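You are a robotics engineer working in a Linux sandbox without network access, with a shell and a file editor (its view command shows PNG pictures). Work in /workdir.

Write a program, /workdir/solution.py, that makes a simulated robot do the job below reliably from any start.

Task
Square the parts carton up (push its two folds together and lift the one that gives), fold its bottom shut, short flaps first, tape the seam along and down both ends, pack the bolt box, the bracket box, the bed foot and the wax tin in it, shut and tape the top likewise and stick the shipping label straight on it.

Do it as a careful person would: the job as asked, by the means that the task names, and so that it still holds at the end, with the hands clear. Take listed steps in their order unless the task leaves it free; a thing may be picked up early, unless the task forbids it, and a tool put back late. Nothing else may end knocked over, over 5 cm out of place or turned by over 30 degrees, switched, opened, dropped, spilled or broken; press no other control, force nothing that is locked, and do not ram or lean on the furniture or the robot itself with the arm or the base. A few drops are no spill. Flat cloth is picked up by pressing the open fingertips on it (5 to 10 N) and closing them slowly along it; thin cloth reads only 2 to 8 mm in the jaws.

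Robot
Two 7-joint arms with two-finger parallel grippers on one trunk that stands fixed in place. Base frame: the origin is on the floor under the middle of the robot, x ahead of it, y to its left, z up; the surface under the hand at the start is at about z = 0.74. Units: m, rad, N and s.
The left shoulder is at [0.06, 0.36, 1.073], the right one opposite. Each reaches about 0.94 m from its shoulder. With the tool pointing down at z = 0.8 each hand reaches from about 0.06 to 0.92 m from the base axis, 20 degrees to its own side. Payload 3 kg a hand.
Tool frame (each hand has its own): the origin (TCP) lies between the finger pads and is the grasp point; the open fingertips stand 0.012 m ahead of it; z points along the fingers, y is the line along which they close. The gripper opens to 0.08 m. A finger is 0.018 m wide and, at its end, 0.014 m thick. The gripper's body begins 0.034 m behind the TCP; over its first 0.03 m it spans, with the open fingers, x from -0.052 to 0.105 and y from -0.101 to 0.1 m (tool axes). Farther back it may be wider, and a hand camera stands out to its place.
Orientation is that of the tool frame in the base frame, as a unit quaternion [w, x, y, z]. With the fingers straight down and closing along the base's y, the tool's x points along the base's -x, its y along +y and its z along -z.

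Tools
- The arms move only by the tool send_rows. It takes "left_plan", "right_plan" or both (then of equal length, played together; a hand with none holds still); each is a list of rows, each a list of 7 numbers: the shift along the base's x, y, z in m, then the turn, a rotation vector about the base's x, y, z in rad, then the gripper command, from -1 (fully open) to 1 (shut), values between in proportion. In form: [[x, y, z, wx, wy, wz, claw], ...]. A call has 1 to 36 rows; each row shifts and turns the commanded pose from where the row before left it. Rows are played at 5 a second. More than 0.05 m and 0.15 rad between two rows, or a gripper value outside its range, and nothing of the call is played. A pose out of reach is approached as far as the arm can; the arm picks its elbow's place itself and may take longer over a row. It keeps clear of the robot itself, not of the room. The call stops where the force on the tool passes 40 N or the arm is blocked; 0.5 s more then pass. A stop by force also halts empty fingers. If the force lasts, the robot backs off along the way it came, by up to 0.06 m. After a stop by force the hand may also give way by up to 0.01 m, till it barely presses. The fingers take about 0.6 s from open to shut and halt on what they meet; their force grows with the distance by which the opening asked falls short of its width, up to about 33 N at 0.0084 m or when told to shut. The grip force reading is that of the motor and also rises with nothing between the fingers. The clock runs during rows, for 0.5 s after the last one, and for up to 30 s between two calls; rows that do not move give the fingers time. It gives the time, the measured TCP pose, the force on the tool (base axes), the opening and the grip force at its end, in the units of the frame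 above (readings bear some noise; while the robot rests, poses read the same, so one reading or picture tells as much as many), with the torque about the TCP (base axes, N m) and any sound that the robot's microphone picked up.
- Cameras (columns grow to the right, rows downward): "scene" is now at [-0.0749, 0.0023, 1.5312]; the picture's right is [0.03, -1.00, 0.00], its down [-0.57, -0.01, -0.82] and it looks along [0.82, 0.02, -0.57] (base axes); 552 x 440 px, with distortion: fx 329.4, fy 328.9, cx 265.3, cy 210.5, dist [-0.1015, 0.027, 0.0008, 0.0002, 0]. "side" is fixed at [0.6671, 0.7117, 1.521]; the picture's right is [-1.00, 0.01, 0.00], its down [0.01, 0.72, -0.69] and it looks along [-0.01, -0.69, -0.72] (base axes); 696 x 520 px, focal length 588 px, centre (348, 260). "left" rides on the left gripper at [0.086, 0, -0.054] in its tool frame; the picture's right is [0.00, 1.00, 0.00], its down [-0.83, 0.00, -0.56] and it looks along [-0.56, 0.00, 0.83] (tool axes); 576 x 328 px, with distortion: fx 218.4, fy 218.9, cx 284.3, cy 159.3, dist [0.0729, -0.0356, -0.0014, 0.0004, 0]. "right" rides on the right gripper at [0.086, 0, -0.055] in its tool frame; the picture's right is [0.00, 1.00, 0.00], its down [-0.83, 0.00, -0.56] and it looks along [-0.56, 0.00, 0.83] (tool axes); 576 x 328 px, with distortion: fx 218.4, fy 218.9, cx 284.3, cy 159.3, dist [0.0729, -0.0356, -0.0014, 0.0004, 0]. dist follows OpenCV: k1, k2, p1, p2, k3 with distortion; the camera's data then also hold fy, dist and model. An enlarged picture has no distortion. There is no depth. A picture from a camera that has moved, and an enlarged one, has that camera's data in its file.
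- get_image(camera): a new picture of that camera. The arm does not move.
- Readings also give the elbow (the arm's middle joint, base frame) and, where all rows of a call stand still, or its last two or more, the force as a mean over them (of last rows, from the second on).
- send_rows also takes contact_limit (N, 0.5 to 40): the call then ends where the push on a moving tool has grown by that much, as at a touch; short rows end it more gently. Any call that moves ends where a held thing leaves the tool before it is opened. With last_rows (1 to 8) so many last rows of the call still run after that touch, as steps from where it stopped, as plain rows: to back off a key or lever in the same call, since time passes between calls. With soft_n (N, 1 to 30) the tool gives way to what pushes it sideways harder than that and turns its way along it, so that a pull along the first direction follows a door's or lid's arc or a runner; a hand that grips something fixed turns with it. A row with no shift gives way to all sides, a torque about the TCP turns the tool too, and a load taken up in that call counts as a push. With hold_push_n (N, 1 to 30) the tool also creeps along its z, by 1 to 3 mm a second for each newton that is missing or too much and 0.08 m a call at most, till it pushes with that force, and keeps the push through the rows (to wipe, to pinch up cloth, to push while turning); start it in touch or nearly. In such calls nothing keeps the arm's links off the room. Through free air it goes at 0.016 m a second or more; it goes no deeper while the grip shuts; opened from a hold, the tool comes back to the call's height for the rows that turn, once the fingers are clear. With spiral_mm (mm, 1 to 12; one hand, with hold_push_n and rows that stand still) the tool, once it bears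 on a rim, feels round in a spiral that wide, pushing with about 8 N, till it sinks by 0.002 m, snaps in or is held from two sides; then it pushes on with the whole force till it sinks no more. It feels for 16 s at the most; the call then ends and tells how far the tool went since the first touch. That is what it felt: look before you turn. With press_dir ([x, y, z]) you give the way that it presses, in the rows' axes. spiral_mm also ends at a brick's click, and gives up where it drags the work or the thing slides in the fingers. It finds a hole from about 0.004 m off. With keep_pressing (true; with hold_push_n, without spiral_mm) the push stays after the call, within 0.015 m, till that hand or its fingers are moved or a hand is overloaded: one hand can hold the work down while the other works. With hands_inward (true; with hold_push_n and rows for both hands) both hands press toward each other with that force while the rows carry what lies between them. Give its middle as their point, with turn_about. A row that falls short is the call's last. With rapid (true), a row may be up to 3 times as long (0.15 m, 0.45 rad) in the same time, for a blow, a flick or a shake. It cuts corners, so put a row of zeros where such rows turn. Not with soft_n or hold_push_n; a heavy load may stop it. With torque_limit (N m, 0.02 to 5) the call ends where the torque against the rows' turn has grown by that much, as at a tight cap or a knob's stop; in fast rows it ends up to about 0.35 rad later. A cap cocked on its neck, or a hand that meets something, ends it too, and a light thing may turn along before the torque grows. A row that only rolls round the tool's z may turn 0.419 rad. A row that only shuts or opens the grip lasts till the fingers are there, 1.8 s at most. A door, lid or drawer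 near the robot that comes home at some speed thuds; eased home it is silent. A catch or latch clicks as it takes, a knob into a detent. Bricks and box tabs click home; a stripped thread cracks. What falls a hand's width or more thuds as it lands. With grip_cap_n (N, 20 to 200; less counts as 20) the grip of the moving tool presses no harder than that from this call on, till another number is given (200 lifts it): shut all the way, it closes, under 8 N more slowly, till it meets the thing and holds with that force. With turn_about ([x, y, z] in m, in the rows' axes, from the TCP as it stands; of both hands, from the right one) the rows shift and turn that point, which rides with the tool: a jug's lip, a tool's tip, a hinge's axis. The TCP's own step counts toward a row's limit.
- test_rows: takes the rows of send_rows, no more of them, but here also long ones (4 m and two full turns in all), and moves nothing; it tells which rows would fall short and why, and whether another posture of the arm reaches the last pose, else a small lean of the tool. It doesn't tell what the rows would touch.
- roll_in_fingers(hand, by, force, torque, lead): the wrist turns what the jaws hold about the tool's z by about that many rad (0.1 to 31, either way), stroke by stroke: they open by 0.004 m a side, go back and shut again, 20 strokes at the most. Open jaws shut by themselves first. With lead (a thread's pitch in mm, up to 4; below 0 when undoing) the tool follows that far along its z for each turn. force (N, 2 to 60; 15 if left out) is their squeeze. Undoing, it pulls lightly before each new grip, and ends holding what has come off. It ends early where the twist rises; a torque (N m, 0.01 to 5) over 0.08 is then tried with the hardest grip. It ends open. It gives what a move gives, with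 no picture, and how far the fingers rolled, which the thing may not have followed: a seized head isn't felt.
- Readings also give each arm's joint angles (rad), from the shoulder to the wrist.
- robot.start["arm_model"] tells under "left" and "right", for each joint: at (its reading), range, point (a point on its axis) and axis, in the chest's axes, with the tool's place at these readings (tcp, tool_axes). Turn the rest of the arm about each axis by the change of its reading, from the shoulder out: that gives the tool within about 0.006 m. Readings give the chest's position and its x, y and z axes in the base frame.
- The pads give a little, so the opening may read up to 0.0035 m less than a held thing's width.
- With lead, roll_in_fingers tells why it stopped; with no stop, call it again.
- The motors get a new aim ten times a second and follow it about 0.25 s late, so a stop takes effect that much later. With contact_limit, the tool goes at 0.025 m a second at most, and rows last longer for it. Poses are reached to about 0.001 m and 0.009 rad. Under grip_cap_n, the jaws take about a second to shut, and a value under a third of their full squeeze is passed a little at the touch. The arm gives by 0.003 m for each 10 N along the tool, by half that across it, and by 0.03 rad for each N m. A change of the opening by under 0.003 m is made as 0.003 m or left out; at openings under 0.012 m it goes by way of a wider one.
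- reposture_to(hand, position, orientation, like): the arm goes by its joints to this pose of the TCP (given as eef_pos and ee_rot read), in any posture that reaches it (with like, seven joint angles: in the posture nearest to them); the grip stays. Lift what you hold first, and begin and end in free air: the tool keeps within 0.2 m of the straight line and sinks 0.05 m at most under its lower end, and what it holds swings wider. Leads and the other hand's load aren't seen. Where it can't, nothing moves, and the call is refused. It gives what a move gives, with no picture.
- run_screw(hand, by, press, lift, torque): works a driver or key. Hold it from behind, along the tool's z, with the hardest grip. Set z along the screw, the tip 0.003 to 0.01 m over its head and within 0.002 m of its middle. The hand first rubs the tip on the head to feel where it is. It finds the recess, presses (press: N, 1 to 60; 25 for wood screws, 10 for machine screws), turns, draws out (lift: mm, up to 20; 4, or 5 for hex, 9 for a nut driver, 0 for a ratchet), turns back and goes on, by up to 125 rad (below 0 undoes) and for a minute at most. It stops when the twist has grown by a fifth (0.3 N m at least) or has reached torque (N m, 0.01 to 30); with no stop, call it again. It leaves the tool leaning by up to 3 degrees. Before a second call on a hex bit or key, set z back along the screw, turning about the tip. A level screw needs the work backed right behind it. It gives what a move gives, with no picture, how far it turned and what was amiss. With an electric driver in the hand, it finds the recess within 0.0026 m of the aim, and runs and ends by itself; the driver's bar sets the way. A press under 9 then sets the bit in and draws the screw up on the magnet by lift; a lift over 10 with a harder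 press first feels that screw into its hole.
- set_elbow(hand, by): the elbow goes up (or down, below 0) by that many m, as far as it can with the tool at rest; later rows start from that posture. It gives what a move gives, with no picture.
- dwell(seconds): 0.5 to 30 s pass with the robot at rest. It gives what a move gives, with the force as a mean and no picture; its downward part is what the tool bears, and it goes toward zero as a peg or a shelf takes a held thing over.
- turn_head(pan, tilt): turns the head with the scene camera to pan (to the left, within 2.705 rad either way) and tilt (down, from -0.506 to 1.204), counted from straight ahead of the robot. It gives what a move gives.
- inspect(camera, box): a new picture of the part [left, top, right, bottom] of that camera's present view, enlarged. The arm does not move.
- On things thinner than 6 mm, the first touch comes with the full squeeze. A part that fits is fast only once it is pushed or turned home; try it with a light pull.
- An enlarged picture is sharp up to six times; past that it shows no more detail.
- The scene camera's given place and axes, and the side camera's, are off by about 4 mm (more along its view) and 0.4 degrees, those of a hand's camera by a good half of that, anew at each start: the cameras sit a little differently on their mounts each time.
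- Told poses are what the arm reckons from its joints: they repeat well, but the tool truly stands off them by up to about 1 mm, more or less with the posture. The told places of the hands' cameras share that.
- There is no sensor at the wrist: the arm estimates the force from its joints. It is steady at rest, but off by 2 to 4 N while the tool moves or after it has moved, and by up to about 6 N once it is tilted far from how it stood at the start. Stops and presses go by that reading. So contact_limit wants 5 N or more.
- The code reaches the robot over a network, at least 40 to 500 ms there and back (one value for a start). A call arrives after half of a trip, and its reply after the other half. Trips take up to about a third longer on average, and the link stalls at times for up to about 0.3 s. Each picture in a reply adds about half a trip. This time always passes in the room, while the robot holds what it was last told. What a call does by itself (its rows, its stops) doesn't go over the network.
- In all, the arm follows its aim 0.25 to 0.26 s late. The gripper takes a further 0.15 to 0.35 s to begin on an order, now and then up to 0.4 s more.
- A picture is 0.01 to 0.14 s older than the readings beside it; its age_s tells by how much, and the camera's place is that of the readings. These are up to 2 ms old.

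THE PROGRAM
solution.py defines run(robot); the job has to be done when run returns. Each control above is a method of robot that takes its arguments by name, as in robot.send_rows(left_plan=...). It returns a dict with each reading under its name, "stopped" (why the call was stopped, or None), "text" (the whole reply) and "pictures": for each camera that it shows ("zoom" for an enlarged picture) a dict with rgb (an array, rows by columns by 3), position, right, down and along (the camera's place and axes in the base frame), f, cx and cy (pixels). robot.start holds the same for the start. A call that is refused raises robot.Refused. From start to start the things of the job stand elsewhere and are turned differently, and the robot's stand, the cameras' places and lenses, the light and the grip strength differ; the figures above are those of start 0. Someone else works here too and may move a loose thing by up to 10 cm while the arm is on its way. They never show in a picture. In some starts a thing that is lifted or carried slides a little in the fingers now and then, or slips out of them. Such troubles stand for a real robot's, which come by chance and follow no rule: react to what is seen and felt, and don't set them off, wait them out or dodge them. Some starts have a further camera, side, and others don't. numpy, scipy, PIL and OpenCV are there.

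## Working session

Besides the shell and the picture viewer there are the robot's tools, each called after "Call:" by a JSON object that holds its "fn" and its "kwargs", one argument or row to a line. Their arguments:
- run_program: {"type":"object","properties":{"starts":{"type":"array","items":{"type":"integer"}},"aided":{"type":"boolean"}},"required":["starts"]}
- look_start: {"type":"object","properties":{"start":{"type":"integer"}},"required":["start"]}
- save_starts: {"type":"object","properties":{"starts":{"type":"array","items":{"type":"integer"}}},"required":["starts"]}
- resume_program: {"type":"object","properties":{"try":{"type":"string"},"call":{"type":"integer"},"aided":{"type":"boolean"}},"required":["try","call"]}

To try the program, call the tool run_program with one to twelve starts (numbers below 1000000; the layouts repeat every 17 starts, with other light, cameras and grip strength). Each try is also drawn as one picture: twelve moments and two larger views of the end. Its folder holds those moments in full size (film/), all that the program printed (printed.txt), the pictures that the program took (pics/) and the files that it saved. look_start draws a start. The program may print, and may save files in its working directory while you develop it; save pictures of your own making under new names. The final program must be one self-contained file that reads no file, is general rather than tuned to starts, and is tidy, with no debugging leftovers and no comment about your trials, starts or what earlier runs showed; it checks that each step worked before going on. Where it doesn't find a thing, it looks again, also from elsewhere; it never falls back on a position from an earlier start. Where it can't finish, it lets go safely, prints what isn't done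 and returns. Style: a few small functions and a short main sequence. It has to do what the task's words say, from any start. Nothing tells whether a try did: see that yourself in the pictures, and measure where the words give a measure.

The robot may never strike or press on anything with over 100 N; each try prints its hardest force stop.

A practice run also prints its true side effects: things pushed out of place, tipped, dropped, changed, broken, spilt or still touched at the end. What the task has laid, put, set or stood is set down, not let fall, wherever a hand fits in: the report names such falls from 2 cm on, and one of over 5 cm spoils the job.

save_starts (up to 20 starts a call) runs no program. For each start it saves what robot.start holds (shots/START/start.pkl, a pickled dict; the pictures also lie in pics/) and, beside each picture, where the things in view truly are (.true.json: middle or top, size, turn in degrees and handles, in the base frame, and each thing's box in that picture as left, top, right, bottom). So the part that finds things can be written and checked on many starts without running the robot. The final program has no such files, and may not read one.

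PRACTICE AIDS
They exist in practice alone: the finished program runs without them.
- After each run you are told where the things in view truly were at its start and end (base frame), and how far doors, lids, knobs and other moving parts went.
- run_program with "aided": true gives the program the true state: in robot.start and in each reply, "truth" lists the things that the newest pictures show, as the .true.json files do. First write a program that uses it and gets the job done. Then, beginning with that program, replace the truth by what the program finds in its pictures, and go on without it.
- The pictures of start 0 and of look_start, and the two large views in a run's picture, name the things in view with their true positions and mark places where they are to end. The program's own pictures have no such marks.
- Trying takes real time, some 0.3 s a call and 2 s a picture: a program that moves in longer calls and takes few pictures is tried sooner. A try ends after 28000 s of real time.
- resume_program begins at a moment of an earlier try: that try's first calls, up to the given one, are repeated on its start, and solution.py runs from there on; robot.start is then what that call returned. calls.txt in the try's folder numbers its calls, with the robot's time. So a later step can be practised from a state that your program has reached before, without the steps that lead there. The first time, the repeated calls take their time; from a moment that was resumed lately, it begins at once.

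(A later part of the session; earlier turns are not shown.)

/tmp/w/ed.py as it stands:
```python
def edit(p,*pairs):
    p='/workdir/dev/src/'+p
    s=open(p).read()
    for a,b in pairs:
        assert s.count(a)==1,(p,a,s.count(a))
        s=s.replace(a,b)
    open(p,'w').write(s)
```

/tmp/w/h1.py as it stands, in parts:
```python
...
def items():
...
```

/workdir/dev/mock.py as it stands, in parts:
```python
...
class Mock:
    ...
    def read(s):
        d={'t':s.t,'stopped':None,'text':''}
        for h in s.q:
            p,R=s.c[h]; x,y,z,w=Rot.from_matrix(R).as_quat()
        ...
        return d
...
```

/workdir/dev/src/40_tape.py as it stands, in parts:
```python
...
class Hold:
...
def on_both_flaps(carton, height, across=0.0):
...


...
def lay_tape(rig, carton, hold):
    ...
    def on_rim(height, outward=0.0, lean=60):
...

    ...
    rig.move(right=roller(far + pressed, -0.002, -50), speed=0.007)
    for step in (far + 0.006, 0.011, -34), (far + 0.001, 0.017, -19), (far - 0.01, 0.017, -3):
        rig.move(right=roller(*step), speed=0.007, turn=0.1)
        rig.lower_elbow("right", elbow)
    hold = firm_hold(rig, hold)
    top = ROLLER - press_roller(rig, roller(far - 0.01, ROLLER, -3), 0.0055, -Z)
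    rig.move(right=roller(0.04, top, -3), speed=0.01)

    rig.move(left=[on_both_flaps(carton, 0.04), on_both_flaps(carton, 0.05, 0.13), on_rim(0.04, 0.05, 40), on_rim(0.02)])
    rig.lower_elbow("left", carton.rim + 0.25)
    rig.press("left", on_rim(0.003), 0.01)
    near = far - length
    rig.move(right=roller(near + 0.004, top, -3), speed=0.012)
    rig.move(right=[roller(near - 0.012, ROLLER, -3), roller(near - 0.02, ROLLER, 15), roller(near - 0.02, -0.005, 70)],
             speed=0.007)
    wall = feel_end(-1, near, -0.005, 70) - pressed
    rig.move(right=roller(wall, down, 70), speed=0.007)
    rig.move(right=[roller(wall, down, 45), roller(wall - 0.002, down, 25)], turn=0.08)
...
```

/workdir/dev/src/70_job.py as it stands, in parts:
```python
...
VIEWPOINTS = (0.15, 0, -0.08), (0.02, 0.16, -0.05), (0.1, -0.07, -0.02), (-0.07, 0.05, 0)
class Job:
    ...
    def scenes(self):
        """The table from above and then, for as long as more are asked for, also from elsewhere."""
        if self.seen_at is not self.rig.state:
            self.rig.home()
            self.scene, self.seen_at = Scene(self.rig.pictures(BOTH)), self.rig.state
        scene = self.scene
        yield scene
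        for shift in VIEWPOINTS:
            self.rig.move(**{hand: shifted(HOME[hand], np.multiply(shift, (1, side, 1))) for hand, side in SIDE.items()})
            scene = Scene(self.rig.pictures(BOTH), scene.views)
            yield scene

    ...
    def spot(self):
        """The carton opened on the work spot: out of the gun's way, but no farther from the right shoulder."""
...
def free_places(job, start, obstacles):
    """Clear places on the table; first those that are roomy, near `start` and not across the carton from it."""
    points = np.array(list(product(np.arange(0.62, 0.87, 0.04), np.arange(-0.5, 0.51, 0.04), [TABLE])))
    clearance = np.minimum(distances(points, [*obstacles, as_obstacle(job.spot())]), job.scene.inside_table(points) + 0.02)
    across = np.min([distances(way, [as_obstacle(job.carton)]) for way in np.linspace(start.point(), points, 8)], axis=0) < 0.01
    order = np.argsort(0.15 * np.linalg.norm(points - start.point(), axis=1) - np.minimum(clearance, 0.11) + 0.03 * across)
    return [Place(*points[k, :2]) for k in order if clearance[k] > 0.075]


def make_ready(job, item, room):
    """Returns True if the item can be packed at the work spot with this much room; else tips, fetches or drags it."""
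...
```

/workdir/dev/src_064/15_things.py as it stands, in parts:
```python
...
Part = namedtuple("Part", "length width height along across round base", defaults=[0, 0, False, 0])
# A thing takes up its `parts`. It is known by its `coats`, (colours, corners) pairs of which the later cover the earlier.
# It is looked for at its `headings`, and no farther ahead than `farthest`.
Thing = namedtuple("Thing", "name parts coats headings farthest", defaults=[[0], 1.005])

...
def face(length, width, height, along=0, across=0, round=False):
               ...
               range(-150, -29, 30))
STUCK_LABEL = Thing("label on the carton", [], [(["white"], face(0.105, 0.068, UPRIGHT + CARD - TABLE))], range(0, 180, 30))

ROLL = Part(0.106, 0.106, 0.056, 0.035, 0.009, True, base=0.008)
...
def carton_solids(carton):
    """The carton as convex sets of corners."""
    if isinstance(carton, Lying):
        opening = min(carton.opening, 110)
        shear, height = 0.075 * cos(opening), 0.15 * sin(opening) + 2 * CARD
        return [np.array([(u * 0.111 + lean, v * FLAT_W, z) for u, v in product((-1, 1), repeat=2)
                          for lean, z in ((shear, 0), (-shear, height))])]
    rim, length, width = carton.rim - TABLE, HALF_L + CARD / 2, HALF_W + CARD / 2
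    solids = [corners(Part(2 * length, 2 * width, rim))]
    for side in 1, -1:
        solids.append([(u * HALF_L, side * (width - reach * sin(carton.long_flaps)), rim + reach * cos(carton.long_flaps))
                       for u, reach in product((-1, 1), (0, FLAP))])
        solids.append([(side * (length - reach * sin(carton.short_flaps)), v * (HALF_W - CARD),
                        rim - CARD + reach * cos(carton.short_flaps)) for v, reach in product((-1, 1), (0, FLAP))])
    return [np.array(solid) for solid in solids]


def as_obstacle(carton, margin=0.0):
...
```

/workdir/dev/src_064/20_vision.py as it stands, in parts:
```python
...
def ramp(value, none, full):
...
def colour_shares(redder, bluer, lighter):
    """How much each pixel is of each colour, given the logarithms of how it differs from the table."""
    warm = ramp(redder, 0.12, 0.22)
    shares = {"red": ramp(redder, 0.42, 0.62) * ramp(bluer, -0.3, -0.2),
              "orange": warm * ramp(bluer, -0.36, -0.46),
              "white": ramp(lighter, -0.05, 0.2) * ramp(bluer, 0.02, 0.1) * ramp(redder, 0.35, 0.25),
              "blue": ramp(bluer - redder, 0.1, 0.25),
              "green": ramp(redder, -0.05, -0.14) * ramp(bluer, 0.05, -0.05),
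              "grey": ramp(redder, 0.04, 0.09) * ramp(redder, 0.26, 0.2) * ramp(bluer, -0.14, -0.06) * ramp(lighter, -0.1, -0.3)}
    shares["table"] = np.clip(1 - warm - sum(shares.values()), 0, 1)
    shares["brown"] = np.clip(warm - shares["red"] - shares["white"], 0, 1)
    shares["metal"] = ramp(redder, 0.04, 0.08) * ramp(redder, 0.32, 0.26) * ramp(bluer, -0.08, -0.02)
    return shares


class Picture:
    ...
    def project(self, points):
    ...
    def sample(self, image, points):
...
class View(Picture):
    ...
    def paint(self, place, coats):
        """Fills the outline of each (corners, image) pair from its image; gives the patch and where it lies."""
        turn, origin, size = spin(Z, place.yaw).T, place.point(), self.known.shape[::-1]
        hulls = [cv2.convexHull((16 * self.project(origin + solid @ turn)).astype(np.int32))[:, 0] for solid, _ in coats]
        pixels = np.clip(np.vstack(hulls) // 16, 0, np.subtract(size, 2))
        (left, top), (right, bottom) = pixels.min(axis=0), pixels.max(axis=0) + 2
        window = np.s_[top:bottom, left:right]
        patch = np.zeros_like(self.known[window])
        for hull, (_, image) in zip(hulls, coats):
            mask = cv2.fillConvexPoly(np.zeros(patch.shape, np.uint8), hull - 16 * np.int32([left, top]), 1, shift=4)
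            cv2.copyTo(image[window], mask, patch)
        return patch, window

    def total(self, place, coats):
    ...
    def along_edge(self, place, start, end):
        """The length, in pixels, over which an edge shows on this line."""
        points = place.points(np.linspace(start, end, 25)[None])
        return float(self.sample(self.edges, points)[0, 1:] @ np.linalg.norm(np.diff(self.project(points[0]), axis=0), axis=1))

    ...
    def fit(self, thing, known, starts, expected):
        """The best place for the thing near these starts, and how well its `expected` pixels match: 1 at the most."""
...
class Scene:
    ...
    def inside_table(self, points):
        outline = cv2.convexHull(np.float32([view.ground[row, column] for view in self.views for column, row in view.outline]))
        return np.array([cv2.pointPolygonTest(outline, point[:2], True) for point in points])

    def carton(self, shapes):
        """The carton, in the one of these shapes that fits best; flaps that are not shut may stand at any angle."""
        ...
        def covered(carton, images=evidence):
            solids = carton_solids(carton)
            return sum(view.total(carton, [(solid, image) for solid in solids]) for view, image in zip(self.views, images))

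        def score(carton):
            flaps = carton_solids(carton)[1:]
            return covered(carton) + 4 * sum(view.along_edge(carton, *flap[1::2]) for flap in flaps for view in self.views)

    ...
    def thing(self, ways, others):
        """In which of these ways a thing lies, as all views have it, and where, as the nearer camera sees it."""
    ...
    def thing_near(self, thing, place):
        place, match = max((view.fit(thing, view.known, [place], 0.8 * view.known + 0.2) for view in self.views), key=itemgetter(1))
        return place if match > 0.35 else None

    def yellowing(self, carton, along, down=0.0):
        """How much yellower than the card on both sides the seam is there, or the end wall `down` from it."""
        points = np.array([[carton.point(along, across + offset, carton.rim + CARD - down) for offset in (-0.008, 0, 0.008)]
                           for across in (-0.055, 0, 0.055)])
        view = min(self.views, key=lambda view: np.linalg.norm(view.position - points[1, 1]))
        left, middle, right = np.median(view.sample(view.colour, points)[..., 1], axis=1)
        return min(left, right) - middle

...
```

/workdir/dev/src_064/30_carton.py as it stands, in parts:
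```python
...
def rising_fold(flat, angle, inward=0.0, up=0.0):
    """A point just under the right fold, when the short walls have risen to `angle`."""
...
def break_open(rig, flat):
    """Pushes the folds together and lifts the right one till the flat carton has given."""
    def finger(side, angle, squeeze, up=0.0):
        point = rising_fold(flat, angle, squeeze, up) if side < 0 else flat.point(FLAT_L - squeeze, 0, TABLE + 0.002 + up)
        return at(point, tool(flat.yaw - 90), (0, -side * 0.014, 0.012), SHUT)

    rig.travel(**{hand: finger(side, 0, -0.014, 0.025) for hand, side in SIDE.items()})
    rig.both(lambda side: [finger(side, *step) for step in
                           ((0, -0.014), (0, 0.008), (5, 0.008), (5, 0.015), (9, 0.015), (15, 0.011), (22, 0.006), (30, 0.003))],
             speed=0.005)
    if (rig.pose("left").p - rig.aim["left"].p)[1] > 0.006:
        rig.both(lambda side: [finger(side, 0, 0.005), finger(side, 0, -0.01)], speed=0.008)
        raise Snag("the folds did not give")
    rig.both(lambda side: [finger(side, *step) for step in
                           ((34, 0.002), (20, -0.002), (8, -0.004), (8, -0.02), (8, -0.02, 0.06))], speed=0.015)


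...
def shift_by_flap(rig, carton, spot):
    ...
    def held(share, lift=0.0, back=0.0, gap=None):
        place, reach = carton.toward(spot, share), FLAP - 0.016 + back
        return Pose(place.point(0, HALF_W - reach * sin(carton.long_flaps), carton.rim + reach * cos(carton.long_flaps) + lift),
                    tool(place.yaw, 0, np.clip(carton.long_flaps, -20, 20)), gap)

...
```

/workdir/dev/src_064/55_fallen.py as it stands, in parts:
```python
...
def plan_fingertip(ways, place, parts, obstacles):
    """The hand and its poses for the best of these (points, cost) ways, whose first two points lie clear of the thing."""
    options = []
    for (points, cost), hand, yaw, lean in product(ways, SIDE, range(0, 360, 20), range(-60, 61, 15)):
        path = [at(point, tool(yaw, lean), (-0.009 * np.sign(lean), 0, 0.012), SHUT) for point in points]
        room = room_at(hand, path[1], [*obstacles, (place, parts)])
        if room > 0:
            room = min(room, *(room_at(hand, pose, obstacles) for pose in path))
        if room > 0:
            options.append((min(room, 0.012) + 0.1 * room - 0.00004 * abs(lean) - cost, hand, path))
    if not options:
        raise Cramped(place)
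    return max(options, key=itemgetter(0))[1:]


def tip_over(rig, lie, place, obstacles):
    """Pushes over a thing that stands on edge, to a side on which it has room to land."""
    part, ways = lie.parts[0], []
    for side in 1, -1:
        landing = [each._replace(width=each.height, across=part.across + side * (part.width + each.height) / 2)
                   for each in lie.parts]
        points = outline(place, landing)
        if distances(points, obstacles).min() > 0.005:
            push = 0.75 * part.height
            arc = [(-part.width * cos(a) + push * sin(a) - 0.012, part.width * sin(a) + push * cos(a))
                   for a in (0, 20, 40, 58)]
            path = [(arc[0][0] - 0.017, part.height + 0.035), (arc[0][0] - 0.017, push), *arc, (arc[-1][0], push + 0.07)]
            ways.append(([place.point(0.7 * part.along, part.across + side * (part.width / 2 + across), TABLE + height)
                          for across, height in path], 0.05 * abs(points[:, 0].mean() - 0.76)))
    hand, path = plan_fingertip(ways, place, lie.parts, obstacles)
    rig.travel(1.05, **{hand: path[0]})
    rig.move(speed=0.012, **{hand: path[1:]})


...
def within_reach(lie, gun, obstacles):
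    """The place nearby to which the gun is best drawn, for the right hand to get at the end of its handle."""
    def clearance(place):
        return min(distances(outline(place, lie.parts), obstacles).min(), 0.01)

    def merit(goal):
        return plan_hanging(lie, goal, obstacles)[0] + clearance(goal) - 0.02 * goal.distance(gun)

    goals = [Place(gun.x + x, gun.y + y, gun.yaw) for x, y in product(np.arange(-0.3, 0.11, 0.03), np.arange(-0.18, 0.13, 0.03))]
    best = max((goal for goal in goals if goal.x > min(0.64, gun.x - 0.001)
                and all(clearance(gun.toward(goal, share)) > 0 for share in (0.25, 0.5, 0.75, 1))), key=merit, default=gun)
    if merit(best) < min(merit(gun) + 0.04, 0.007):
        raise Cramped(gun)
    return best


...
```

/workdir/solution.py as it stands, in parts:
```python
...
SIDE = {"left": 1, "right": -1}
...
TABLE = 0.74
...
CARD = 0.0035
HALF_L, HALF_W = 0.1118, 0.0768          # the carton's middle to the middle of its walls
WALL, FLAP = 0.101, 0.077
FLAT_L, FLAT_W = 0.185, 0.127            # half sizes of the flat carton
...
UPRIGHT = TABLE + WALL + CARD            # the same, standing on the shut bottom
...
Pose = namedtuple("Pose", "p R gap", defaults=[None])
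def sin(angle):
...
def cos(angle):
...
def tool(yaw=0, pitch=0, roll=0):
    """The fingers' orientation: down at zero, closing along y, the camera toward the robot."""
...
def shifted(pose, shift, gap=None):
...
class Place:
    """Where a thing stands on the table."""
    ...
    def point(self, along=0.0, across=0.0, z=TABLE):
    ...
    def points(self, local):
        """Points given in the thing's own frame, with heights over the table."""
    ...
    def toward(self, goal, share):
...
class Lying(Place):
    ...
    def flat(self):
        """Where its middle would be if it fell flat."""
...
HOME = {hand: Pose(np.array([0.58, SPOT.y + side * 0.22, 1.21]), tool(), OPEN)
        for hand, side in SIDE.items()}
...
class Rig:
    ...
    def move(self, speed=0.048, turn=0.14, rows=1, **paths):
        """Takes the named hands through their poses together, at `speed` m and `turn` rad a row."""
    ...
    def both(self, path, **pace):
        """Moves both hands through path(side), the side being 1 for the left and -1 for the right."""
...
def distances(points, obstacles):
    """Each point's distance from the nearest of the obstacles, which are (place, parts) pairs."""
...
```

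```bash
cd /workdir/dev/src; cat > /tmp/w/e3.py <<'E'
exec(open('/tmp/w/ed.py').read())
edit('15_things.py',
("""# A thing takes up its `parts`. It is known by its `coats`, (colours, corners) pairs of which the later cover the earlier.
# It is looked for at its `headings`, and no farther ahead than `farthest`.
""","""# A thing takes up its `parts`. It is known by its `coats`, (colours, corners) pairs of which the later
# cover the earlier. It is looked for at its `headings`, and no farther ahead than `farthest`.
"""),
("""STUCK_LABEL = Thing("label on the carton", [], [(["white"], face(0.105, 0.068, UPRIGHT + CARD - TABLE))], range(0, 180, 30))""",
"""STUCK_LABEL = Thing("label on the carton", [], [(["white"], face(0.105, 0.068, UPRIGHT + CARD - TABLE))],
                    range(0, 180, 30))"""),
("""        solids.append([(u * HALF_L, side * (width - reach * sin(carton.long_flaps)), rim + reach * cos(carton.long_flaps))
                       for u, reach in product((-1, 1), (0, FLAP))])
""","""        solids.append([(u * HALF_L, side * (width - reach * sin(carton.long_flaps)),
                        rim + reach * cos(carton.long_flaps)) for u, reach in product((-1, 1), (0, FLAP))])
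"""))
edit('20_vision.py',
("""              "grey": ramp(redder, 0.04, 0.09) * ramp(redder, 0.26, 0.2) * ramp(bluer, -0.14, -0.06) * ramp(lighter, -0.1, -0.3)}""",
"""              "grey": ramp(redder, 0.04, 0.09) * ramp(redder, 0.26, 0.2) * ramp(bluer, -0.14, -0.06)
              * ramp(lighter, -0.1, -0.3)}"""),
("""        hulls = [cv2.convexHull((16 * self.project(origin + solid @ turn)).astype(np.int32))[:, 0] for solid, _ in coats]""",
"""        hulls = [cv2.convexHull(np.int32(16 * self.project(origin + solid @ turn)))[:, 0] for solid, _ in coats]"""),
("""        return float(self.sample(self.edges, points)[0, 1:] @ np.linalg.norm(np.diff(self.project(points[0]), axis=0), axis=1))""",
"""        lengths = np.linalg.norm(np.diff(self.project(points[0]), axis=0), axis=1)
        return float(self.sample(self.edges, points)[0, 1:] @ lengths)"""),
("""        outline = cv2.convexHull(np.float32([view.ground[row, column] for view in self.views for column, row in view.outline]))
        return np.array([cv2.pointPolygonTest(outline, point[:2], True) for point in points])""",
"""        bare = [view.ground[row, column] for view in self.views for column, row in view.outline]
        table = cv2.convexHull(np.float32(bare))
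        return np.array([cv2.pointPolygonTest(table, point[:2], True) for point in points])"""),
("""            return sum(view.total(carton, [(solid, image) for solid in solids]) for view, image in zip(self.views, images))""",
"""            return sum(view.total(carton, [(solid, image) for solid in solids])
                       for view, image in zip(self.views, images))"""),
("""            return covered(carton) + 4 * sum(view.along_edge(carton, *flap[1::2]) for flap in flaps for view in self.views)""",
"""            edges = sum(view.along_edge(carton, *flap[1::2]) for flap in flaps for view in self.views)
            return covered(carton) + 4 * edges"""),
("""        place, match = max((view.fit(thing, view.known, [place], 0.8 * view.known + 0.2) for view in self.views), key=itemgetter(1))
""","""        fits = [view.fit(thing, view.known, [place], 0.8 * view.known + 0.2) for view in self.views]
        place, match = max(fits, key=itemgetter(1))
"""),
("""        points = np.array([[carton.point(along, across + offset, carton.rim + CARD - down) for offset in (-0.008, 0, 0.008)]
                           for across in (-0.055, 0, 0.055)])""",
"""        points = np.array([[carton.point(along, across + offset, carton.rim + CARD - down)
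                            for offset in (-0.008, 0, 0.008)] for across in (-0.055, 0, 0.055)])"""))
edit('30_carton.py',
("""        point = rising_fold(flat, angle, squeeze, up) if side < 0 else flat.point(FLAT_L - squeeze, 0, TABLE + 0.002 + up)
""","""        point = (rising_fold(flat, angle, squeeze, up) if side < 0 else
                 flat.point(FLAT_L - squeeze, 0, TABLE + 0.002 + up))
"""),
("""    rig.both(lambda side: [finger(side, *step) for step in
                           ((0, -0.014), (0, 0.008), (5, 0.008), (5, 0.015), (9, 0.015), (15, 0.011), (22, 0.006), (30, 0.003))],
             speed=0.005)
""","""    rising = (0, -0.014), (0, 0.008), (5, 0.008), (5, 0.015), (9, 0.015), (15, 0.011), (22, 0.006), (30, 0.003)
    rig.both(lambda side: [finger(side, *step) for step in rising], speed=0.005)
"""),
("""    rig.both(lambda side: [finger(side, *step) for step in
                           ((34, 0.002), (20, -0.002), (8, -0.004), (8, -0.02), (8, -0.02, 0.06))], speed=0.015)
""","""    sinking = (34, 0.002), (20, -0.002), (8, -0.004), (8, -0.02), (8, -0.02, 0.06)
    rig.both(lambda side: [finger(side, *step) for step in sinking], speed=0.015)
"""),
("""        return Pose(place.point(0, HALF_W - reach * sin(carton.long_flaps), carton.rim + reach * cos(carton.long_flaps) + lift),
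                    tool(place.yaw, 0, np.clip(carton.long_flaps, -20, 20)), gap)""",
"""        across, height = HALF_W - reach * sin(carton.long_flaps), carton.rim + reach * cos(carton.long_flaps)
        return Pose(place.point(0, across, height + lift), tool(place.yaw, 0, np.clip(carton.long_flaps, -20, 20)), gap)"""))
edit('40_tape.py',
("""    rig.move(left=[on_both_flaps(carton, 0.04), on_both_flaps(carton, 0.05, 0.13), on_rim(0.04, 0.05, 40), on_rim(0.02)])""",
"""    rig.move(left=[on_both_flaps(carton, 0.04), on_both_flaps(carton, 0.05, 0.13),
                   on_rim(0.04, 0.05, 40), on_rim(0.02)])"""))
edit('55_fallen.py',
('''"""The hand and its poses for the best of these (points, cost) ways, whose first two points lie clear of the thing."""''',
'''"""The hand and its poses for the best of these (points, cost) ways, which begin clear of the thing."""'''),
("""            path = [(arc[0][0] - 0.017, part.height + 0.035), (arc[0][0] - 0.017, push), *arc, (arc[-1][0], push + 0.07)]
""","""            beside = arc[0][0] - 0.017
            path = [(beside, part.height + 0.035), (beside, push), *arc, (arc[-1][0], push + 0.07)]
"""),
("""    goals = [Place(gun.x + x, gun.y + y, gun.yaw) for x, y in product(np.arange(-0.3, 0.11, 0.03), np.arange(-0.18, 0.13, 0.03))]
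    best = max((goal for goal in goals if goal.x > min(0.64, gun.x - 0.001)
                and all(clearance(gun.toward(goal, share)) > 0 for share in (0.25, 0.5, 0.75, 1))), key=merit, default=gun)
""","""    goals = [Place(gun.x + x, gun.y + y, gun.yaw)
             for x, y in product(np.arange(-0.3, 0.11, 0.03), np.arange(-0.18, 0.13, 0.03))]
    goals = [goal for goal in goals if goal.x > min(0.64, gun.x - 0.001)
             and all(clearance(gun.toward(goal, share)) > 0 for share in (0.25, 0.5, 0.75, 1))]
    best = max(goals, key=merit, default=gun)
"""))
edit('70_job.py',
("""            self.rig.move(**{hand: shifted(HOME[hand], np.multiply(shift, (1, side, 1))) for hand, side in SIDE.items()})""",
"""            self.rig.move(left=shifted(HOME["left"], shift), right=shifted(HOME["right"], shift * (X - Y + Z)))"""),
("""    clearance = np.minimum(distances(points, [*obstacles, as_obstacle(job.spot())]), job.scene.inside_table(points) + 0.02)
    across = np.min([distances(way, [as_obstacle(job.carton)]) for way in np.linspace(start.point(), points, 8)], axis=0) < 0.01
    order = np.argsort(0.15 * np.linalg.norm(points - start.point(), axis=1) - np.minimum(clearance, 0.11) + 0.03 * across)
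    return [Place(*points[k, :2]) for k in order if clearance[k] > 0.075]
""","""    clearance = np.minimum(distances(points, [*obstacles, as_obstacle(job.spot())]),
                           job.scene.inside_table(points) + 0.02)
    ways = np.linspace(start.point(), points, 8)
    across = np.min([distances(way, [as_obstacle(job.carton)]) for way in ways], axis=0) < 0.01
    cost = 0.15 * np.linalg.norm(points - start.point(), axis=1) - np.minimum(clearance, 0.11) + 0.03 * across
    return [Place(*points[k, :2]) for k in np.argsort(cost) if clearance[k] > 0.075]
"""))
E
python3 /tmp/w/e3.py; cd /workdir; awk 'length>120 {print FILENAME": "FNR": "length}' dev/src/[1-8]*.py; cat dev/src/[1-8]*.py > solution.py; python3 -m py_compile solution.py; python3 -m pyflakes solution.py 2>&1 | head; python3 - <<'E'
import ast,re
s=open('/workdir/solution.py').read()
t=ast.parse(s)
names=[]
for n in ast.walk(t):
    if isinstance(n,(ast.FunctionDef,ast.ClassDef)): names.append(n.name)
for n in t.body:
    if isinstance(n,ast.Assign):
        for x in ast.walk(n.targets[0]):
            if isinstance(x,ast.Name): names.append(x.id)
    if isinstance(n,(ast.Import,ast.ImportFrom)): names+= [a.asname or a.name for a in n.names]
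for n in set(names):
    if len(re.findall(r'\b'+n+r'\b',s))<2: print('unused',n)
print(len(s.split('\n')))
E
ls /tmp/w/f3.py; sed -n 1,30p /tmp/w/f3.py
```

```text
python3.13: No module named pyflakes
unused run
1756
/tmp/w/f3.py
# all ways on all saved two-camera looks: wrong ways, false finds, misses
import sys,glob,pickle,numpy as np,cv2,time,re
from multiprocessing import Pool
exec(''.join(open(f).read() for f in sorted(glob.glob('/workdir/dev/src/[1-8]*.py'))))
cv2.setNumThreads(1)
def stages(step,tr):
    if step in('lay_out','gather'): return [FLAT]
    if step.startswith('pack'): return [Carton(0,0,0,UPRIGHT,*OPENED)]
    up=tr['parts carton']['centre'][2]<0.83 if 'parts carton' in tr else True
    return [Carton(0,0,0,UPRIGHT if up else UPSIDE_DOWN,*s) for s in (FOLDED,TAPED)]
def one(f):
    P,tr,hands,step=pickle.load(open(f,'rb'))
    if 'left' not in P or 'right' not in P or hands['left'][0][2]<1.1: return ''
    sc=Scene([P['left'],P['right']]); c=sc.carton(stages(step,tr))
    if not c: return f[14:]+' no carton\n'
    others=[(c,carton_solids(c))]; o=''
    for th in GUN,FEEDER,*ITEMS:
        ways=[th,*FALLEN.get(th.name,[])]; r=sc.thing(ways,others); x=tr.get(th.name)
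        if r: others.append((r[1],[corners(p) for p in r[0].parts]))
        k=r and [w is r[0] for w in ways].index(True)
        inside=x is None or np.hypot(x['centre'][0]-c.x,x['centre'][1]-c.y)<0.08
        if th is FEEDER: continue
        if th is GUN:
            if not r or k or (x and x['tilt']>10): o+=' gun:%s true %s'%(r and (k,round(r[1].x,2),round(r[1].y,2),round(r[1].yaw)),x and (x['tilt'],x['yaw']))
        elif step=='tape' and inside: pass
        elif r and (inside or k or np.hypot(x['centre'][0]-r[1].x,x['centre'][1]-r[1].y)>0.015): o+=' %s:way%d at %.2f,%.2f true %s'%(th.name,k,r[1].x,r[1].y,x and (x['centre'],x['tilt']))
        elif not r and not inside: o+=' %s:missed %s'%(th.name,x['centre'][:2])
    return o and f[14:]+o+'\n'
fs=sorted(f for g in sys.argv[1:] for f in glob.glob('/workdir/runs/'+g+'.pkl') if re.search('_(lay_out|gather|pack|tape)',f))
with Pool() as p: r=p.map(one,fs,1)
```

```bash
cd /workdir/dev/src; cat > /tmp/w/e4.py <<'E'
exec(open('/tmp/w/ed.py').read())
edit('70_job.py',("""            self.rig.move(left=shifted(HOME["left"], shift), right=shifted(HOME["right"], shift * (X - Y + Z)))""",
"""            self.rig.move(left=shifted(HOME["left"], (x, y, z)), right=shifted(HOME["right"], (x, -y, z)))"""),
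("        for shift in VIEWPOINTS:","        for x, y, z in VIEWPOINTS:"))
E
python3 /tmp/w/e4.py; cd /workdir; cat > dev/clean <<'E'
#!/bin/bash
cd /workdir/dev; cat src/[1-8]*.py > ../solution.py; python3 -m py_compile ../solution.py; md5sum ../solution.py
E
chmod +x dev/clean; dev/clean; timeout 500 python3 /tmp/w/f3.py '064_start5[345]/L*' 2>&1 | tail -12
```

```text
1e95bf379e585703b9583d8ea97e35d9  ../solution.py
129 looks
```

Call:
{"fn": "run_program", "kwargs": {
  "starts": [204,205,206,207,208,209,210,211,212,213,214,215],
  "aided": false
}}

```text
start 204: the program ran to its end; ended at 919 s after 423 calls; force stops 0; side effects: none; picture: runs/065_start204/film.png
truly, at the start (base frame, m): parts carton middle [0.671, 0.064, 0.742], turned -86.0 degrees; bolt box middle [0.893, 0.164, 0.756], turned 136.0 degrees; parts carton inside top [0.627, 0.061, 0.818], turned -86.0 degrees; bracket box middle [0.895, -0.18, 0.757], turned -3.0 degrees; bed foot middle [0.67, 0.346, 0.758], turned 161.0 degrees; wax tin middle [0.79, -0.465, 0.752], turned -170.0 degrees; shipping label middle [0.8, 0.323, 0.815], turned -74.0 degrees; parts carton back bottom flap middle [0.593, -0.091, 0.751], turned to 0.0 degrees (shut 90.0, open 0.0); parts carton back wall middle [0.681, -0.085, 0.751], turned to 178.0 degrees (shut 90.0, open 0.0); parts carton front bottom flap middle [0.583, 0.059, 0.742], turned to 0.0 degrees (shut 90.0, open 0.0); parts carton left bottom flap middle [0.584, 0.094, 0.748], turned to 0.0 degrees (shut 90.0, open 0.0); parts carton back top flap middle [0.77, -0.079, 0.751], turned to 0.0 degrees (shut 90.0, open 0.0); label feeder middle [0.83, 0.331, 0.777], turned -74.0 degrees; parts carton left wall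 middle [0.669, 0.1, 0.748], turned to 2.0 degrees (shut 90.0, open 0.0); red tape gun middle [0.764, -0.321, 0.769], turned 10.0 degrees; parts carton left top flap middle [0.754, 0.105, 0.748], turned to 0.0 degrees (shut 90.0, open 0.0)
truly, at the end (base frame, m): parts carton middle [0.601, -0.022, 0.792], turned 136.0 degrees; bolt box middle [0.675, 0.056, 0.759], turned 46.0 degrees; parts carton inside top [0.654, 0.033, 0.748], turned 136.0 degrees; bed foot middle [0.622, 0.004, 0.761], turned -1.0 degrees; shipping label middle [0.632, 0.005, 0.845], turned -135.0 degrees; parts carton right top flap middle [0.601, 0.086, 0.836], turned to 95.3 degrees (shut 90.0, open 0.0); parts carton front top flap middle [0.627, 0.006, 0.843], turned to 90.5 degrees (shut 90.0, open 0.0); parts carton left top flap middle [0.706, -0.018, 0.836], turned to 94.2 degrees (shut 90.0, open 0.0); parts carton back top flap middle [0.68, 0.063, 0.843], turned to 90.4 degrees (shut 90.0, open 0.0); parts carton right wall middle [0.574, 0.112, 0.792], turned to 89.1 degrees (shut 90.0, open 0.0)
truly, parts that move: parts carton back bottom flap turns from 90 (shut) to 0 (open) degrees: 0 at the start, -1.8 to 90.4 on the way, 90 at the end; parts carton back wall turns from 90 (shut) to 0 (open) degrees: 178 at the start, 45 to 178 on the way, 90.9 at the end; parts carton front bottom flap turns from 90 (shut) to 0 (open) degrees: 0 at the start, -1.5 to 90.7 on the way, 90 at the end; parts carton left bottom flap turns from 90 (shut) to 0 (open) degrees: 0 at the start, 0 to 151.5 on the way, 89.7 at the end; parts carton back top flap turns from 90 (shut) to 0 (open) degrees: 0 at the start, -114.9 to 90.6 on the way, 90.4 at the end; parts carton left wall turns from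 90 (shut) to 0 (open) degrees: 2 at the start, 2 to 135.1 on the way, 89.1 at the end; parts carton left top flap turns from 90 (shut) to 0 (open) degrees: 0 at the start, -76.5 to 156.1 on the way, 94.2 at the end; parts carton front top flap turns from 90 (shut) to 0 (open) degrees: 0 at the start, -114.4 to 90.8 on the way, 90.5 at the end
The carton is packed, taped and labelled.

start 205: the program ran to its end; ended at 407 s after 193 calls; force stops 2, the hardest at 40 N; side effects: none; picture: runs/065_start205/film.png
truly, at the start (base frame, m): bolt box middle [0.656, 0.502, 0.756], turned -43.0 degrees; parts carton inside top [0.621, 0.097, 0.818], turned -87.0 degrees; bracket box middle [0.848, -0.452, 0.757], turned 146.0 degrees; bed foot middle [0.652, 0.374, 0.758], turned -129.0 degrees; wax tin middle [0.749, -0.496, 0.752], turned 57.0 degrees; shipping label middle [0.906, 0.235, 0.815], turned -83.0 degrees; parts carton left bottom flap middle [0.579, 0.131, 0.748], turned to 0.0 degrees (shut 90.0, open 0.0); parts carton front bottom flap middle [0.577, 0.095, 0.742], turned to 0.0 degrees (shut 90.0, open 0.0); parts carton left wall middle [0.664, 0.135, 0.748], turned to 2.0 degrees (shut 90.0, open 0.0); parts carton left top flap middle [0.749, 0.139, 0.748], turned to 0.0 degrees (shut 90.0, open 0.0); parts carton front top flap middle [0.755, 0.104, 0.742], turned to 0.0 degrees (shut 90.0, open 0.0); red tape gun middle [0.764, -0.271, 0.769], turned 10.0 degrees; parts carton right bottom flap middle [0.59, -0.089, 0.744], turned to -0.0 degrees (shut 90.0, open 0.0); parts carton back bottom flap middle [0.585, -0.054, 0.751], turned to 0.0 degrees (shut 90.0, open 0.0); parts carton right wall middle [0.675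, -0.085, 0.744], turned to 2.0 degrees (shut 90.0, open 0.0); parts carton back wall middle [0.673, -0.05, 0.751], turned to 178.0 degrees (shut 90.0, open 0.0)
truly, at the end (base frame, m): parts carton middle [0.581, 0.093, 0.742], turned -89.0 degrees; bolt box middle [0.656, 0.502, 0.756], turned -43.0 degrees; parts carton inside top [0.537, 0.092, 0.818], turned -89.0 degrees; bracket box middle [0.848, -0.452, 0.757], turned 146.0 degrees; bed foot middle [0.652, 0.374, 0.758], turned -129.0 degrees; wax tin middle [0.749, -0.496, 0.752], turned 57.0 degrees; shipping label middle [0.906, 0.235, 0.815], turned -83.0 degrees; parts carton back wall middle [0.582, 0.07, 0.894], turned to 99.2 degrees (shut 90.0, open 0.0); parts carton back bottom flap middle [0.495, 0.068, 0.882], turned to 17.1 degrees (shut 90.0, open 0.0); parts carton back top flap middle [0.668, 0.072, 0.878], turned to 23.4 degrees (shut 90.0, open 0.0); parts carton left wall middle [0.579, 0.193, 0.818], turned to 80.8 degrees (shut 90.0, open 0.0); parts carton left top flap middle [0.664, 0.195, 0.818], turned to 0.0 degrees (shut 90.0, open 0.0); parts carton left bottom flap middle [0.494, 0.191, 0.818], turned to 0.0 degrees (shut 90.0, open 0.0); parts carton right wall middle [0.584, -0.03, 0.817], turned to 80.8 degrees (shut 90.0, open 0.0); parts carton right bottom flap middle [0.499, -0.032, 0.817], turned to -0.4 degrees (shut 90.0, open 0.0); parts carton right top flap middle [0.669, -0.029, 0.817], turned to -1.4 degrees (shut 90.0, open 0.0)
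truly, parts that move: parts carton left bottom flap turns from 90 (shut) to 0 (open) degrees: 0 at the start, 0 to 0 on the way, 0 at the end; parts carton front bottom flap turns from 90 (shut) to 0 (open) degrees: 0 at the start, 0 to 3.7 on the way, 0.9 at the end; parts carton left wall turns from 90 (shut) to 0 (open) degrees: 2 at the start, 2 to 135.1 on the way, 80.8 at the end; parts carton left top flap turns from 90 (shut) to 0 (open) degrees: 0 at the start, 0 to 0 on the way, 0 at the end; parts carton front top flap turns from 90 (shut) to 0 (open) degrees: 0 at the start, 0 to 1.5 on the way, 1.3 at the end; parts carton right bottom flap turns from 90 (shut) to 0 (open) degrees: -0 at the start, -0.4 to 0.1 on the way, -0.4 at the end; parts carton back bottom flap turns from 90 (shut) to 0 (open) degrees: 0 at the start, 0 to 33.5 on the way, 17.1 at the end; parts carton right wall turns from 90 (shut) to 0 (open) degrees: 2 at the start, 2 to 135.1 on the way, 80.8 at the end
Stopped: missed the flap. Not done: stand it on end; fold its bottom shut; tape the bottom; turn the carton over; open its top; pack the bolt box; pack the bracket box; pack the bed foot; pack the wax tin; fold the top shut; tape the top; stick the label on

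start 206: the program ran to its end; ended at 587 s after 257 calls; force stops 0; side effects: none; picture: runs/065_start206/film.png
truly, at the start (base frame, m): parts carton middle [0.674, 0.247, 0.742], turned -91.0 degrees; bolt box middle [0.626, 0.468, 0.756], turned 110.0 degrees; parts carton inside top [0.63, 0.248, 0.818], turned -91.0 degrees; bracket box middle [0.912, -0.375, 0.757], turned -137.0 degrees; bed foot middle [0.733, 0.545, 0.758], turned 10.0 degrees; wax tin middle [0.68, -0.401, 0.752], turned -62.0 degrees; shipping label middle [0.856, 0.38, 0.815], turned -90.0 degrees; parts carton left bottom flap middle [0.59, 0.284, 0.748], turned to 0.0 degrees (shut 90.0, open 0.0); parts carton right bottom flap middle [0.585, 0.064, 0.744], turned to -0.0 degrees (shut 90.0, open 0.0); parts carton back bottom flap middle [0.582, 0.099, 0.751], turned to 0.0 degrees (shut 90.0, open 0.0); parts carton front bottom flap middle [0.586, 0.249, 0.742], turned to 0.0 degrees (shut 90.0, open 0.0); parts carton right wall middle [0.67, 0.062, 0.744], turned to 2.0 degrees (shut 90.0, open 0.0); parts carton back wall middle [0.671, 0.097, 0.751], turned to 178.0 degrees (shut 90.0, open 0.0); red tape gun middle [0.764, -0.221, 0.769], turned 10.0 degrees; parts carton left wall middle [0.675, 0.282, 0.748], turned to 2.0 degrees (shut 90.0, open 0.0); parts carton back top flap middle [0.759, 0.095, 0.751], turned to 0.0 degrees (shut 90.0, open 0.0)
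truly, at the end (base frame, m): parts carton middle [0.66, 0.238, 0.866], turned -45.0 degrees; bolt box middle [0.626, 0.468, 0.756], turned 110.0 degrees; parts carton inside top [0.714, 0.293, 0.911], turned -45.0 degrees; bracket box middle [0.862, -0.377, 0.757], turned -146.0 degrees; bed foot middle [0.733, 0.545, 0.758], turned 10.0 degrees; wax tin middle [0.68, -0.401, 0.752], turned -62.0 degrees; shipping label middle [0.856, 0.38, 0.815], turned -90.0 degrees; parts carton front bottom flap middle [0.687, 0.265, 0.917], turned to 90.1 degrees (shut 90.0, open 0.0); parts carton left bottom flap middle [0.663, 0.341, 0.913], turned to 91.1 degrees (shut 90.0, open 0.0); parts carton back bottom flap middle [0.746, 0.316, 0.917], turned to 90.3 degrees (shut 90.0, open 0.0); parts carton right bottom flap middle [0.77, 0.24, 0.909], turned to 95.9 degrees (shut 90.0, open 0.0); parts carton left wall middle [0.637, 0.369, 0.866], turned to 87.4 degrees (shut 90.0, open 0.0); parts carton back wall middle [0.773, 0.343, 0.866], turned to 92.6 degrees (shut 90.0, open 0.0); parts carton right wall middle [0.796, 0.212, 0.866], turned to 87.4 degrees (shut 90.0, open 0.0); parts carton front top flap middle [0.659, 0.238, 0.778], turned to -1.2 degrees (shut 90.0, open 0.0); parts carton left top flap middle [0.637, 0.369, 0.782], turned to 0.0 degrees (shut 90.0, open 0.0)
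truly, parts that move: parts carton left bottom flap turns from 90 (shut) to 0 (open) degrees: 0 at the start, 0 to 160 on the way, 91.1 at the end; parts carton right bottom flap turns from 90 (shut) to 0 (open) degrees: -0 at the start, -0 to 169.2 on the way, 95.9 at the end; parts carton back bottom flap turns from 90 (shut) to 0 (open) degrees: 0 at the start, -2.2 to 90.5 on the way, 90.3 at the end; parts carton front bottom flap turns from 90 (shut) to 0 (open) degrees: 0 at the start, -1.5 to 90.3 on the way, 90.1 at the end; parts carton right wall turns from 90 (shut) to 0 (open) degrees: 2 at the start, 2 to 87.4 on the way, 87.4 at the end; parts carton back wall turns from 90 (shut) to 0 (open) degrees: 178 at the start, 45 to 178 on the way, 92.6 at the end; parts carton left wall turns from 90 (shut) to 0 (open) degrees: 2 at the start, 2 to 135.1 on the way, 87.4 at the end; parts carton back top flap turns from 90 (shut) to 0 (open) degrees: 0 at the start, -2.6 to 10.6 on the way, 0.9 at the end
Stopped: it found no way there; nothing moved. Not done: tape the bottom; turn the carton over; open its top; pack the bolt box; pack the bracket box; pack the bed foot; pack the wax tin; fold the top shut; tape the top; stick the label on

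start 207: the program ran to its end; ended at 745 s after 351 calls; force stops 1, the hardest at 40 N; side effects: none; picture: runs/065_start207/film.png
truly, at the start (base frame, m): parts carton middle [0.715, 0.095, 0.742], turned -90.0 degrees; bolt box middle [0.756, 0.483, 0.756], turned 42.0 degrees; parts carton inside top [0.67, 0.095, 0.818], turned -90.0 degrees; bracket box middle [0.839, -0.41, 0.757], turned 16.0 degrees; bed foot middle [0.892, 0.223, 0.758], turned 115.0 degrees; wax tin middle [0.715, -0.484, 0.752], turned 119.0 degrees; shipping label middle [0.856, 0.33, 0.815], turned -90.0 degrees; parts carton back bottom flap middle [0.626, -0.055, 0.751], turned to 0.0 degrees (shut 90.0, open 0.0); red tape gun middle [0.764, -0.271, 0.769], turned 10.0 degrees; parts carton left bottom flap middle [0.63, 0.13, 0.748], turned to 0.0 degrees (shut 90.0, open 0.0); parts carton back wall middle [0.715, -0.055, 0.751], turned to 178.0 degrees (shut 90.0, open 0.0); parts carton front bottom flap middle [0.626, 0.095, 0.742], turned to 0.0 degrees (shut 90.0, open 0.0); parts carton left wall middle [0.715, 0.13, 0.748], turned to 2.0 degrees (shut 90.0, open 0.0); parts carton back top flap middle [0.804, -0.055, 0.751], turned to 0.0 degrees (shut 90.0, open 0.0)
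truly, at the end (base frame, m): parts carton middle [0.6, -0.01, 0.792], turned 133.0 degrees; bolt box middle [0.67, 0.058, 0.759], turned 43.0 degrees; parts carton inside top [0.656, 0.042, 0.748], turned 133.0 degrees; bracket box middle [0.678, 0.07, 0.792], turned 44.0 degrees; bed foot middle [0.619, 0.013, 0.761], turned -110.0 degrees; wax tin middle [0.622, 0.016, 0.792], turned 118.0 degrees; shipping label middle [0.635, 0.017, 0.845], turned -136.0 degrees; parts carton right top flap middle [0.605, 0.1, 0.837], turned to 92.6 degrees (shut 90.0, open 0.0); parts carton front top flap middle [0.628, 0.016, 0.843], turned to 90.3 degrees (shut 90.0, open 0.0); parts carton back top flap middle [0.68, 0.073, 0.843], turned to 90.2 degrees (shut 90.0, open 0.0); parts carton left top flap middle [0.703, -0.01, 0.839], turned to 90.3 degrees (shut 90.0, open 0.0); parts carton right wall middle [0.578, 0.126, 0.792], turned to 87.5 degrees (shut 90.0, open 0.0)
truly, parts that move: parts carton back bottom flap turns from 90 (shut) to 0 (open) degrees: 0 at the start, -2.4 to 90.4 on the way, 90 at the end; parts carton left bottom flap turns from 90 (shut) to 0 (open) degrees: 0 at the start, 0 to 150.7 on the way, 89.7 at the end; parts carton back wall turns from 90 (shut) to 0 (open) degrees: 178 at the start, 45 to 178 on the way, 92.5 at the end; parts carton front bottom flap turns from 90 (shut) to 0 (open) degrees: 0 at the start, -1.4 to 90.4 on the way, 90 at the end; parts carton left wall turns from 90 (shut) to 0 (open) degrees: 2 at the start, 2 to 135.1 on the way, 87.5 at the end; parts carton back top flap turns from 90 (shut) to 0 (open) degrees: 0 at the start, -114.4 to 90.4 on the way, 90.2 at the end; parts carton left top flap turns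 from 90 (shut) to 0 (open) degrees: 0 at the start, -77.6 to 158.5 on the way, 90.3 at the end; parts carton front top flap turns from 90 (shut) to 0 (open) degrees: 0 at the start, -114.8 to 90.4 on the way, 90.3 at the end
The carton is packed, taped and labelled.

start 208: the program ran to its end; ended at 783 s after 359 calls; force stops 0; side effects: none; picture: runs/065_start208/film.png
truly, at the start (base frame, m): bolt box middle [0.626, 0.283, 0.756], turned -10.0 degrees; parts carton inside top [0.656, 0.096, 0.818], turned -93.0 degrees; bracket box middle [0.864, -0.425, 0.757], turned 6.0 degrees; bed foot middle [0.877, 0.049, 0.758], turned 10.0 degrees; wax tin middle [0.736, -0.444, 0.752], turned -89.0 degrees; shipping label middle [0.834, 0.309, 0.815], turned -112.0 degrees; parts carton left bottom flap middle [0.617, 0.133, 0.748], turned to 0.0 degrees (shut 90.0, open 0.0); parts carton front bottom flap middle [0.612, 0.098, 0.742], turned to 0.0 degrees (shut 90.0, open 0.0); parts carton left wall middle [0.702, 0.129, 0.748], turned to 2.0 degrees (shut 90.0, open 0.0); parts carton right bottom flap middle [0.606, -0.086, 0.744], turned to -0.0 degrees (shut 90.0, open 0.0); parts carton back bottom flap middle [0.604, -0.051, 0.751], turned to 0.0 degrees (shut 90.0, open 0.0); parts carton right wall middle [0.691, -0.091, 0.744], turned to 2.0 degrees (shut 90.0, open 0.0); red tape gun middle [0.764, -0.271, 0.769], turned 10.0 degrees; parts carton back wall middle [0.693, -0.056, 0.751], turned to 178.0 degrees (shut 90.0, open 0.0); parts carton left top flap middle [0.787, 0.125, 0.748], turned to 0.0 degrees (shut 90.0, open 0.0); parts carton front top flap middle [0.789, 0.09, 0.742], turned to 0.0 degrees (shut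 90.0, open 0.0)
truly, at the end (base frame, m): parts carton middle [0.605, -0.016, 0.792], turned 133.0 degrees; bolt box middle [0.683, 0.06, 0.759], turned -137.0 degrees; parts carton inside top [0.661, 0.037, 0.748], turned 133.0 degrees; bracket box middle [0.682, 0.061, 0.792], turned 44.0 degrees; bed foot middle [0.627, 0.008, 0.761], turned -125.0 degrees; wax tin middle [0.626, 0.009, 0.792], turned -91.0 degrees; shipping label middle [0.643, 0.001, 0.845], turned -136.0 degrees; parts carton right top flap middle [0.609, 0.093, 0.837], turned to 93.8 degrees (shut 90.0, open 0.0); parts carton front top flap middle [0.633, 0.01, 0.843], turned to 90.3 degrees (shut 90.0, open 0.0); parts carton left top flap middle [0.709, -0.016, 0.839], turned to 90.6 degrees (shut 90.0, open 0.0); parts carton back top flap middle [0.685, 0.068, 0.843], turned to 90.2 degrees (shut 90.0, open 0.0); parts carton right wall middle [0.582, 0.12, 0.792], turned to 87.5 degrees (shut 90.0, open 0.0)
truly, parts that move: parts carton left bottom flap turns from 90 (shut) to 0 (open) degrees: 0 at the start, 0 to 154.2 on the way, 89.7 at the end; parts carton front bottom flap turns from 90 (shut) to 0 (open) degrees: 0 at the start, -1.5 to 90.4 on the way, 90 at the end; parts carton left wall turns from 90 (shut) to 0 (open) degrees: 2 at the start, 2 to 135.1 on the way, 87.5 at the end; parts carton right bottom flap turns from 90 (shut) to 0 (open) degrees: -0 at the start, -0 to 172 on the way, 94.9 at the end; parts carton back bottom flap turns from 90 (shut) to 0 (open) degrees: 0 at the start, -2.4 to 90.5 on the way, 90 at the end; parts carton right wall turns from 90 (shut) to 0 (open) degrees: 2 at the start, 2 to 135.1 on the way, 87.5 at the end; parts carton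 back wall turns from 90 (shut) to 0 (open) degrees: 178 at the start, 45 to 178 on the way, 92.5 at the end; parts carton left top flap turns from 90 (shut) to 0 (open) degrees: 0 at the start, -76 to 158.7 on the way, 90.6 at the end
The carton is packed, taped and labelled.

start 209: the program ran to its end; ended at 698 s after 336 calls; force stops 0; side effects: none; picture: runs/065_start209/film.png
truly, at the start (base frame, m): parts carton middle [0.715, 0.095, 0.742], turned -90.0 degrees; bolt box middle [0.692, 0.331, 0.756], turned 173.0 degrees; parts carton inside top [0.67, 0.095, 0.818], turned -90.0 degrees; bracket box middle [0.861, -0.474, 0.757], turned -27.0 degrees; bed foot middle [0.821, 0.45, 0.758], turned -124.0 degrees; wax tin middle [0.759, -0.483, 0.752], turned 63.0 degrees; shipping label middle [0.856, 0.33, 0.815], turned -90.0 degrees; parts carton left bottom flap middle [0.63, 0.13, 0.748], turned to 0.0 degrees (shut 90.0, open 0.0); parts carton back bottom flap middle [0.626, -0.055, 0.751], turned to 0.0 degrees (shut 90.0, open 0.0); parts carton front bottom flap middle [0.626, 0.095, 0.742], turned to 0.0 degrees (shut 90.0, open 0.0); parts carton left wall middle [0.715, 0.13, 0.748], turned to 2.0 degrees (shut 90.0, open 0.0); parts carton back wall middle [0.715, -0.055, 0.751], turned to 178.0 degrees (shut 90.0, open 0.0); parts carton left top flap middle [0.8, 0.13, 0.748], turned to 0.0 degrees (shut 90.0, open 0.0); red tape gun middle [0.764, -0.271, 0.769], turned 10.0 degrees; parts carton front top flap middle [0.804, 0.095, 0.742], turned to 0.0 degrees (shut 90.0, open 0.0); label feeder middle [0.886, 0.33, 0.777], turned -90.0 degrees
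truly, at the end (base frame, m): parts carton middle [0.607, -0.015, 0.792], turned 136.0 degrees; bolt box middle [0.679, 0.067, 0.759], turned 47.0 degrees; parts carton inside top [0.66, 0.041, 0.748], turned 136.0 degrees; bracket box middle [0.679, 0.062, 0.792], turned 47.0 degrees; bed foot middle [0.626, 0.013, 0.761], turned 178.0 degrees; shipping label middle [0.64, 0.013, 0.845], turned -134.0 degrees; parts carton right top flap middle [0.606, 0.095, 0.837], turned to 93.4 degrees (shut 90.0, open 0.0); parts carton front top flap middle [0.634, 0.013, 0.843], turned to 90.3 degrees (shut 90.0, open 0.0); parts carton back top flap middle [0.683, 0.073, 0.843], turned to 90.2 degrees (shut 90.0, open 0.0); parts carton left top flap middle [0.711, -0.009, 0.839], turned to 90.5 degrees (shut 90.0, open 0.0); parts carton right wall middle [0.577, 0.12, 0.792], turned to 87.6 degrees (shut 90.0, open 0.0)
truly, parts that move: parts carton left bottom flap turns from 90 (shut) to 0 (open) degrees: 0 at the start, 0 to 163.4 on the way, 89.7 at the end; parts carton back bottom flap turns from 90 (shut) to 0 (open) degrees: 0 at the start, -2.4 to 90.4 on the way, 90 at the end; parts carton front bottom flap turns from 90 (shut) to 0 (open) degrees: 0 at the start, -1.4 to 90.4 on the way, 90 at the end; parts carton left wall turns from 90 (shut) to 0 (open) degrees: 2 at the start, 2 to 135.1 on the way, 87.6 at the end; parts carton back wall turns from 90 (shut) to 0 (open) degrees: 178 at the start, 45 to 178 on the way, 92.4 at the end; parts carton left top flap turns from 90 (shut) to 0 (open) degrees: 0 at the start, -77.9 to 159 on the way, 90.5 at the end; parts carton front top flap turns from 90 (shut) to 0 (open) degrees: 0 at the start, -113.8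 to 90.4 on the way, 90.3 at the end; parts carton back top flap turns from 90 (shut) to 0 (open) degrees: 0 at the start, -114.7 to 90.4 on the way, 90.2 at the end
The carton is packed, taped and labelled.

start 210: the program ran to its end; ended at 789 s after 376 calls; force stops 0; side effects: none; picture: runs/065_start210/film.png
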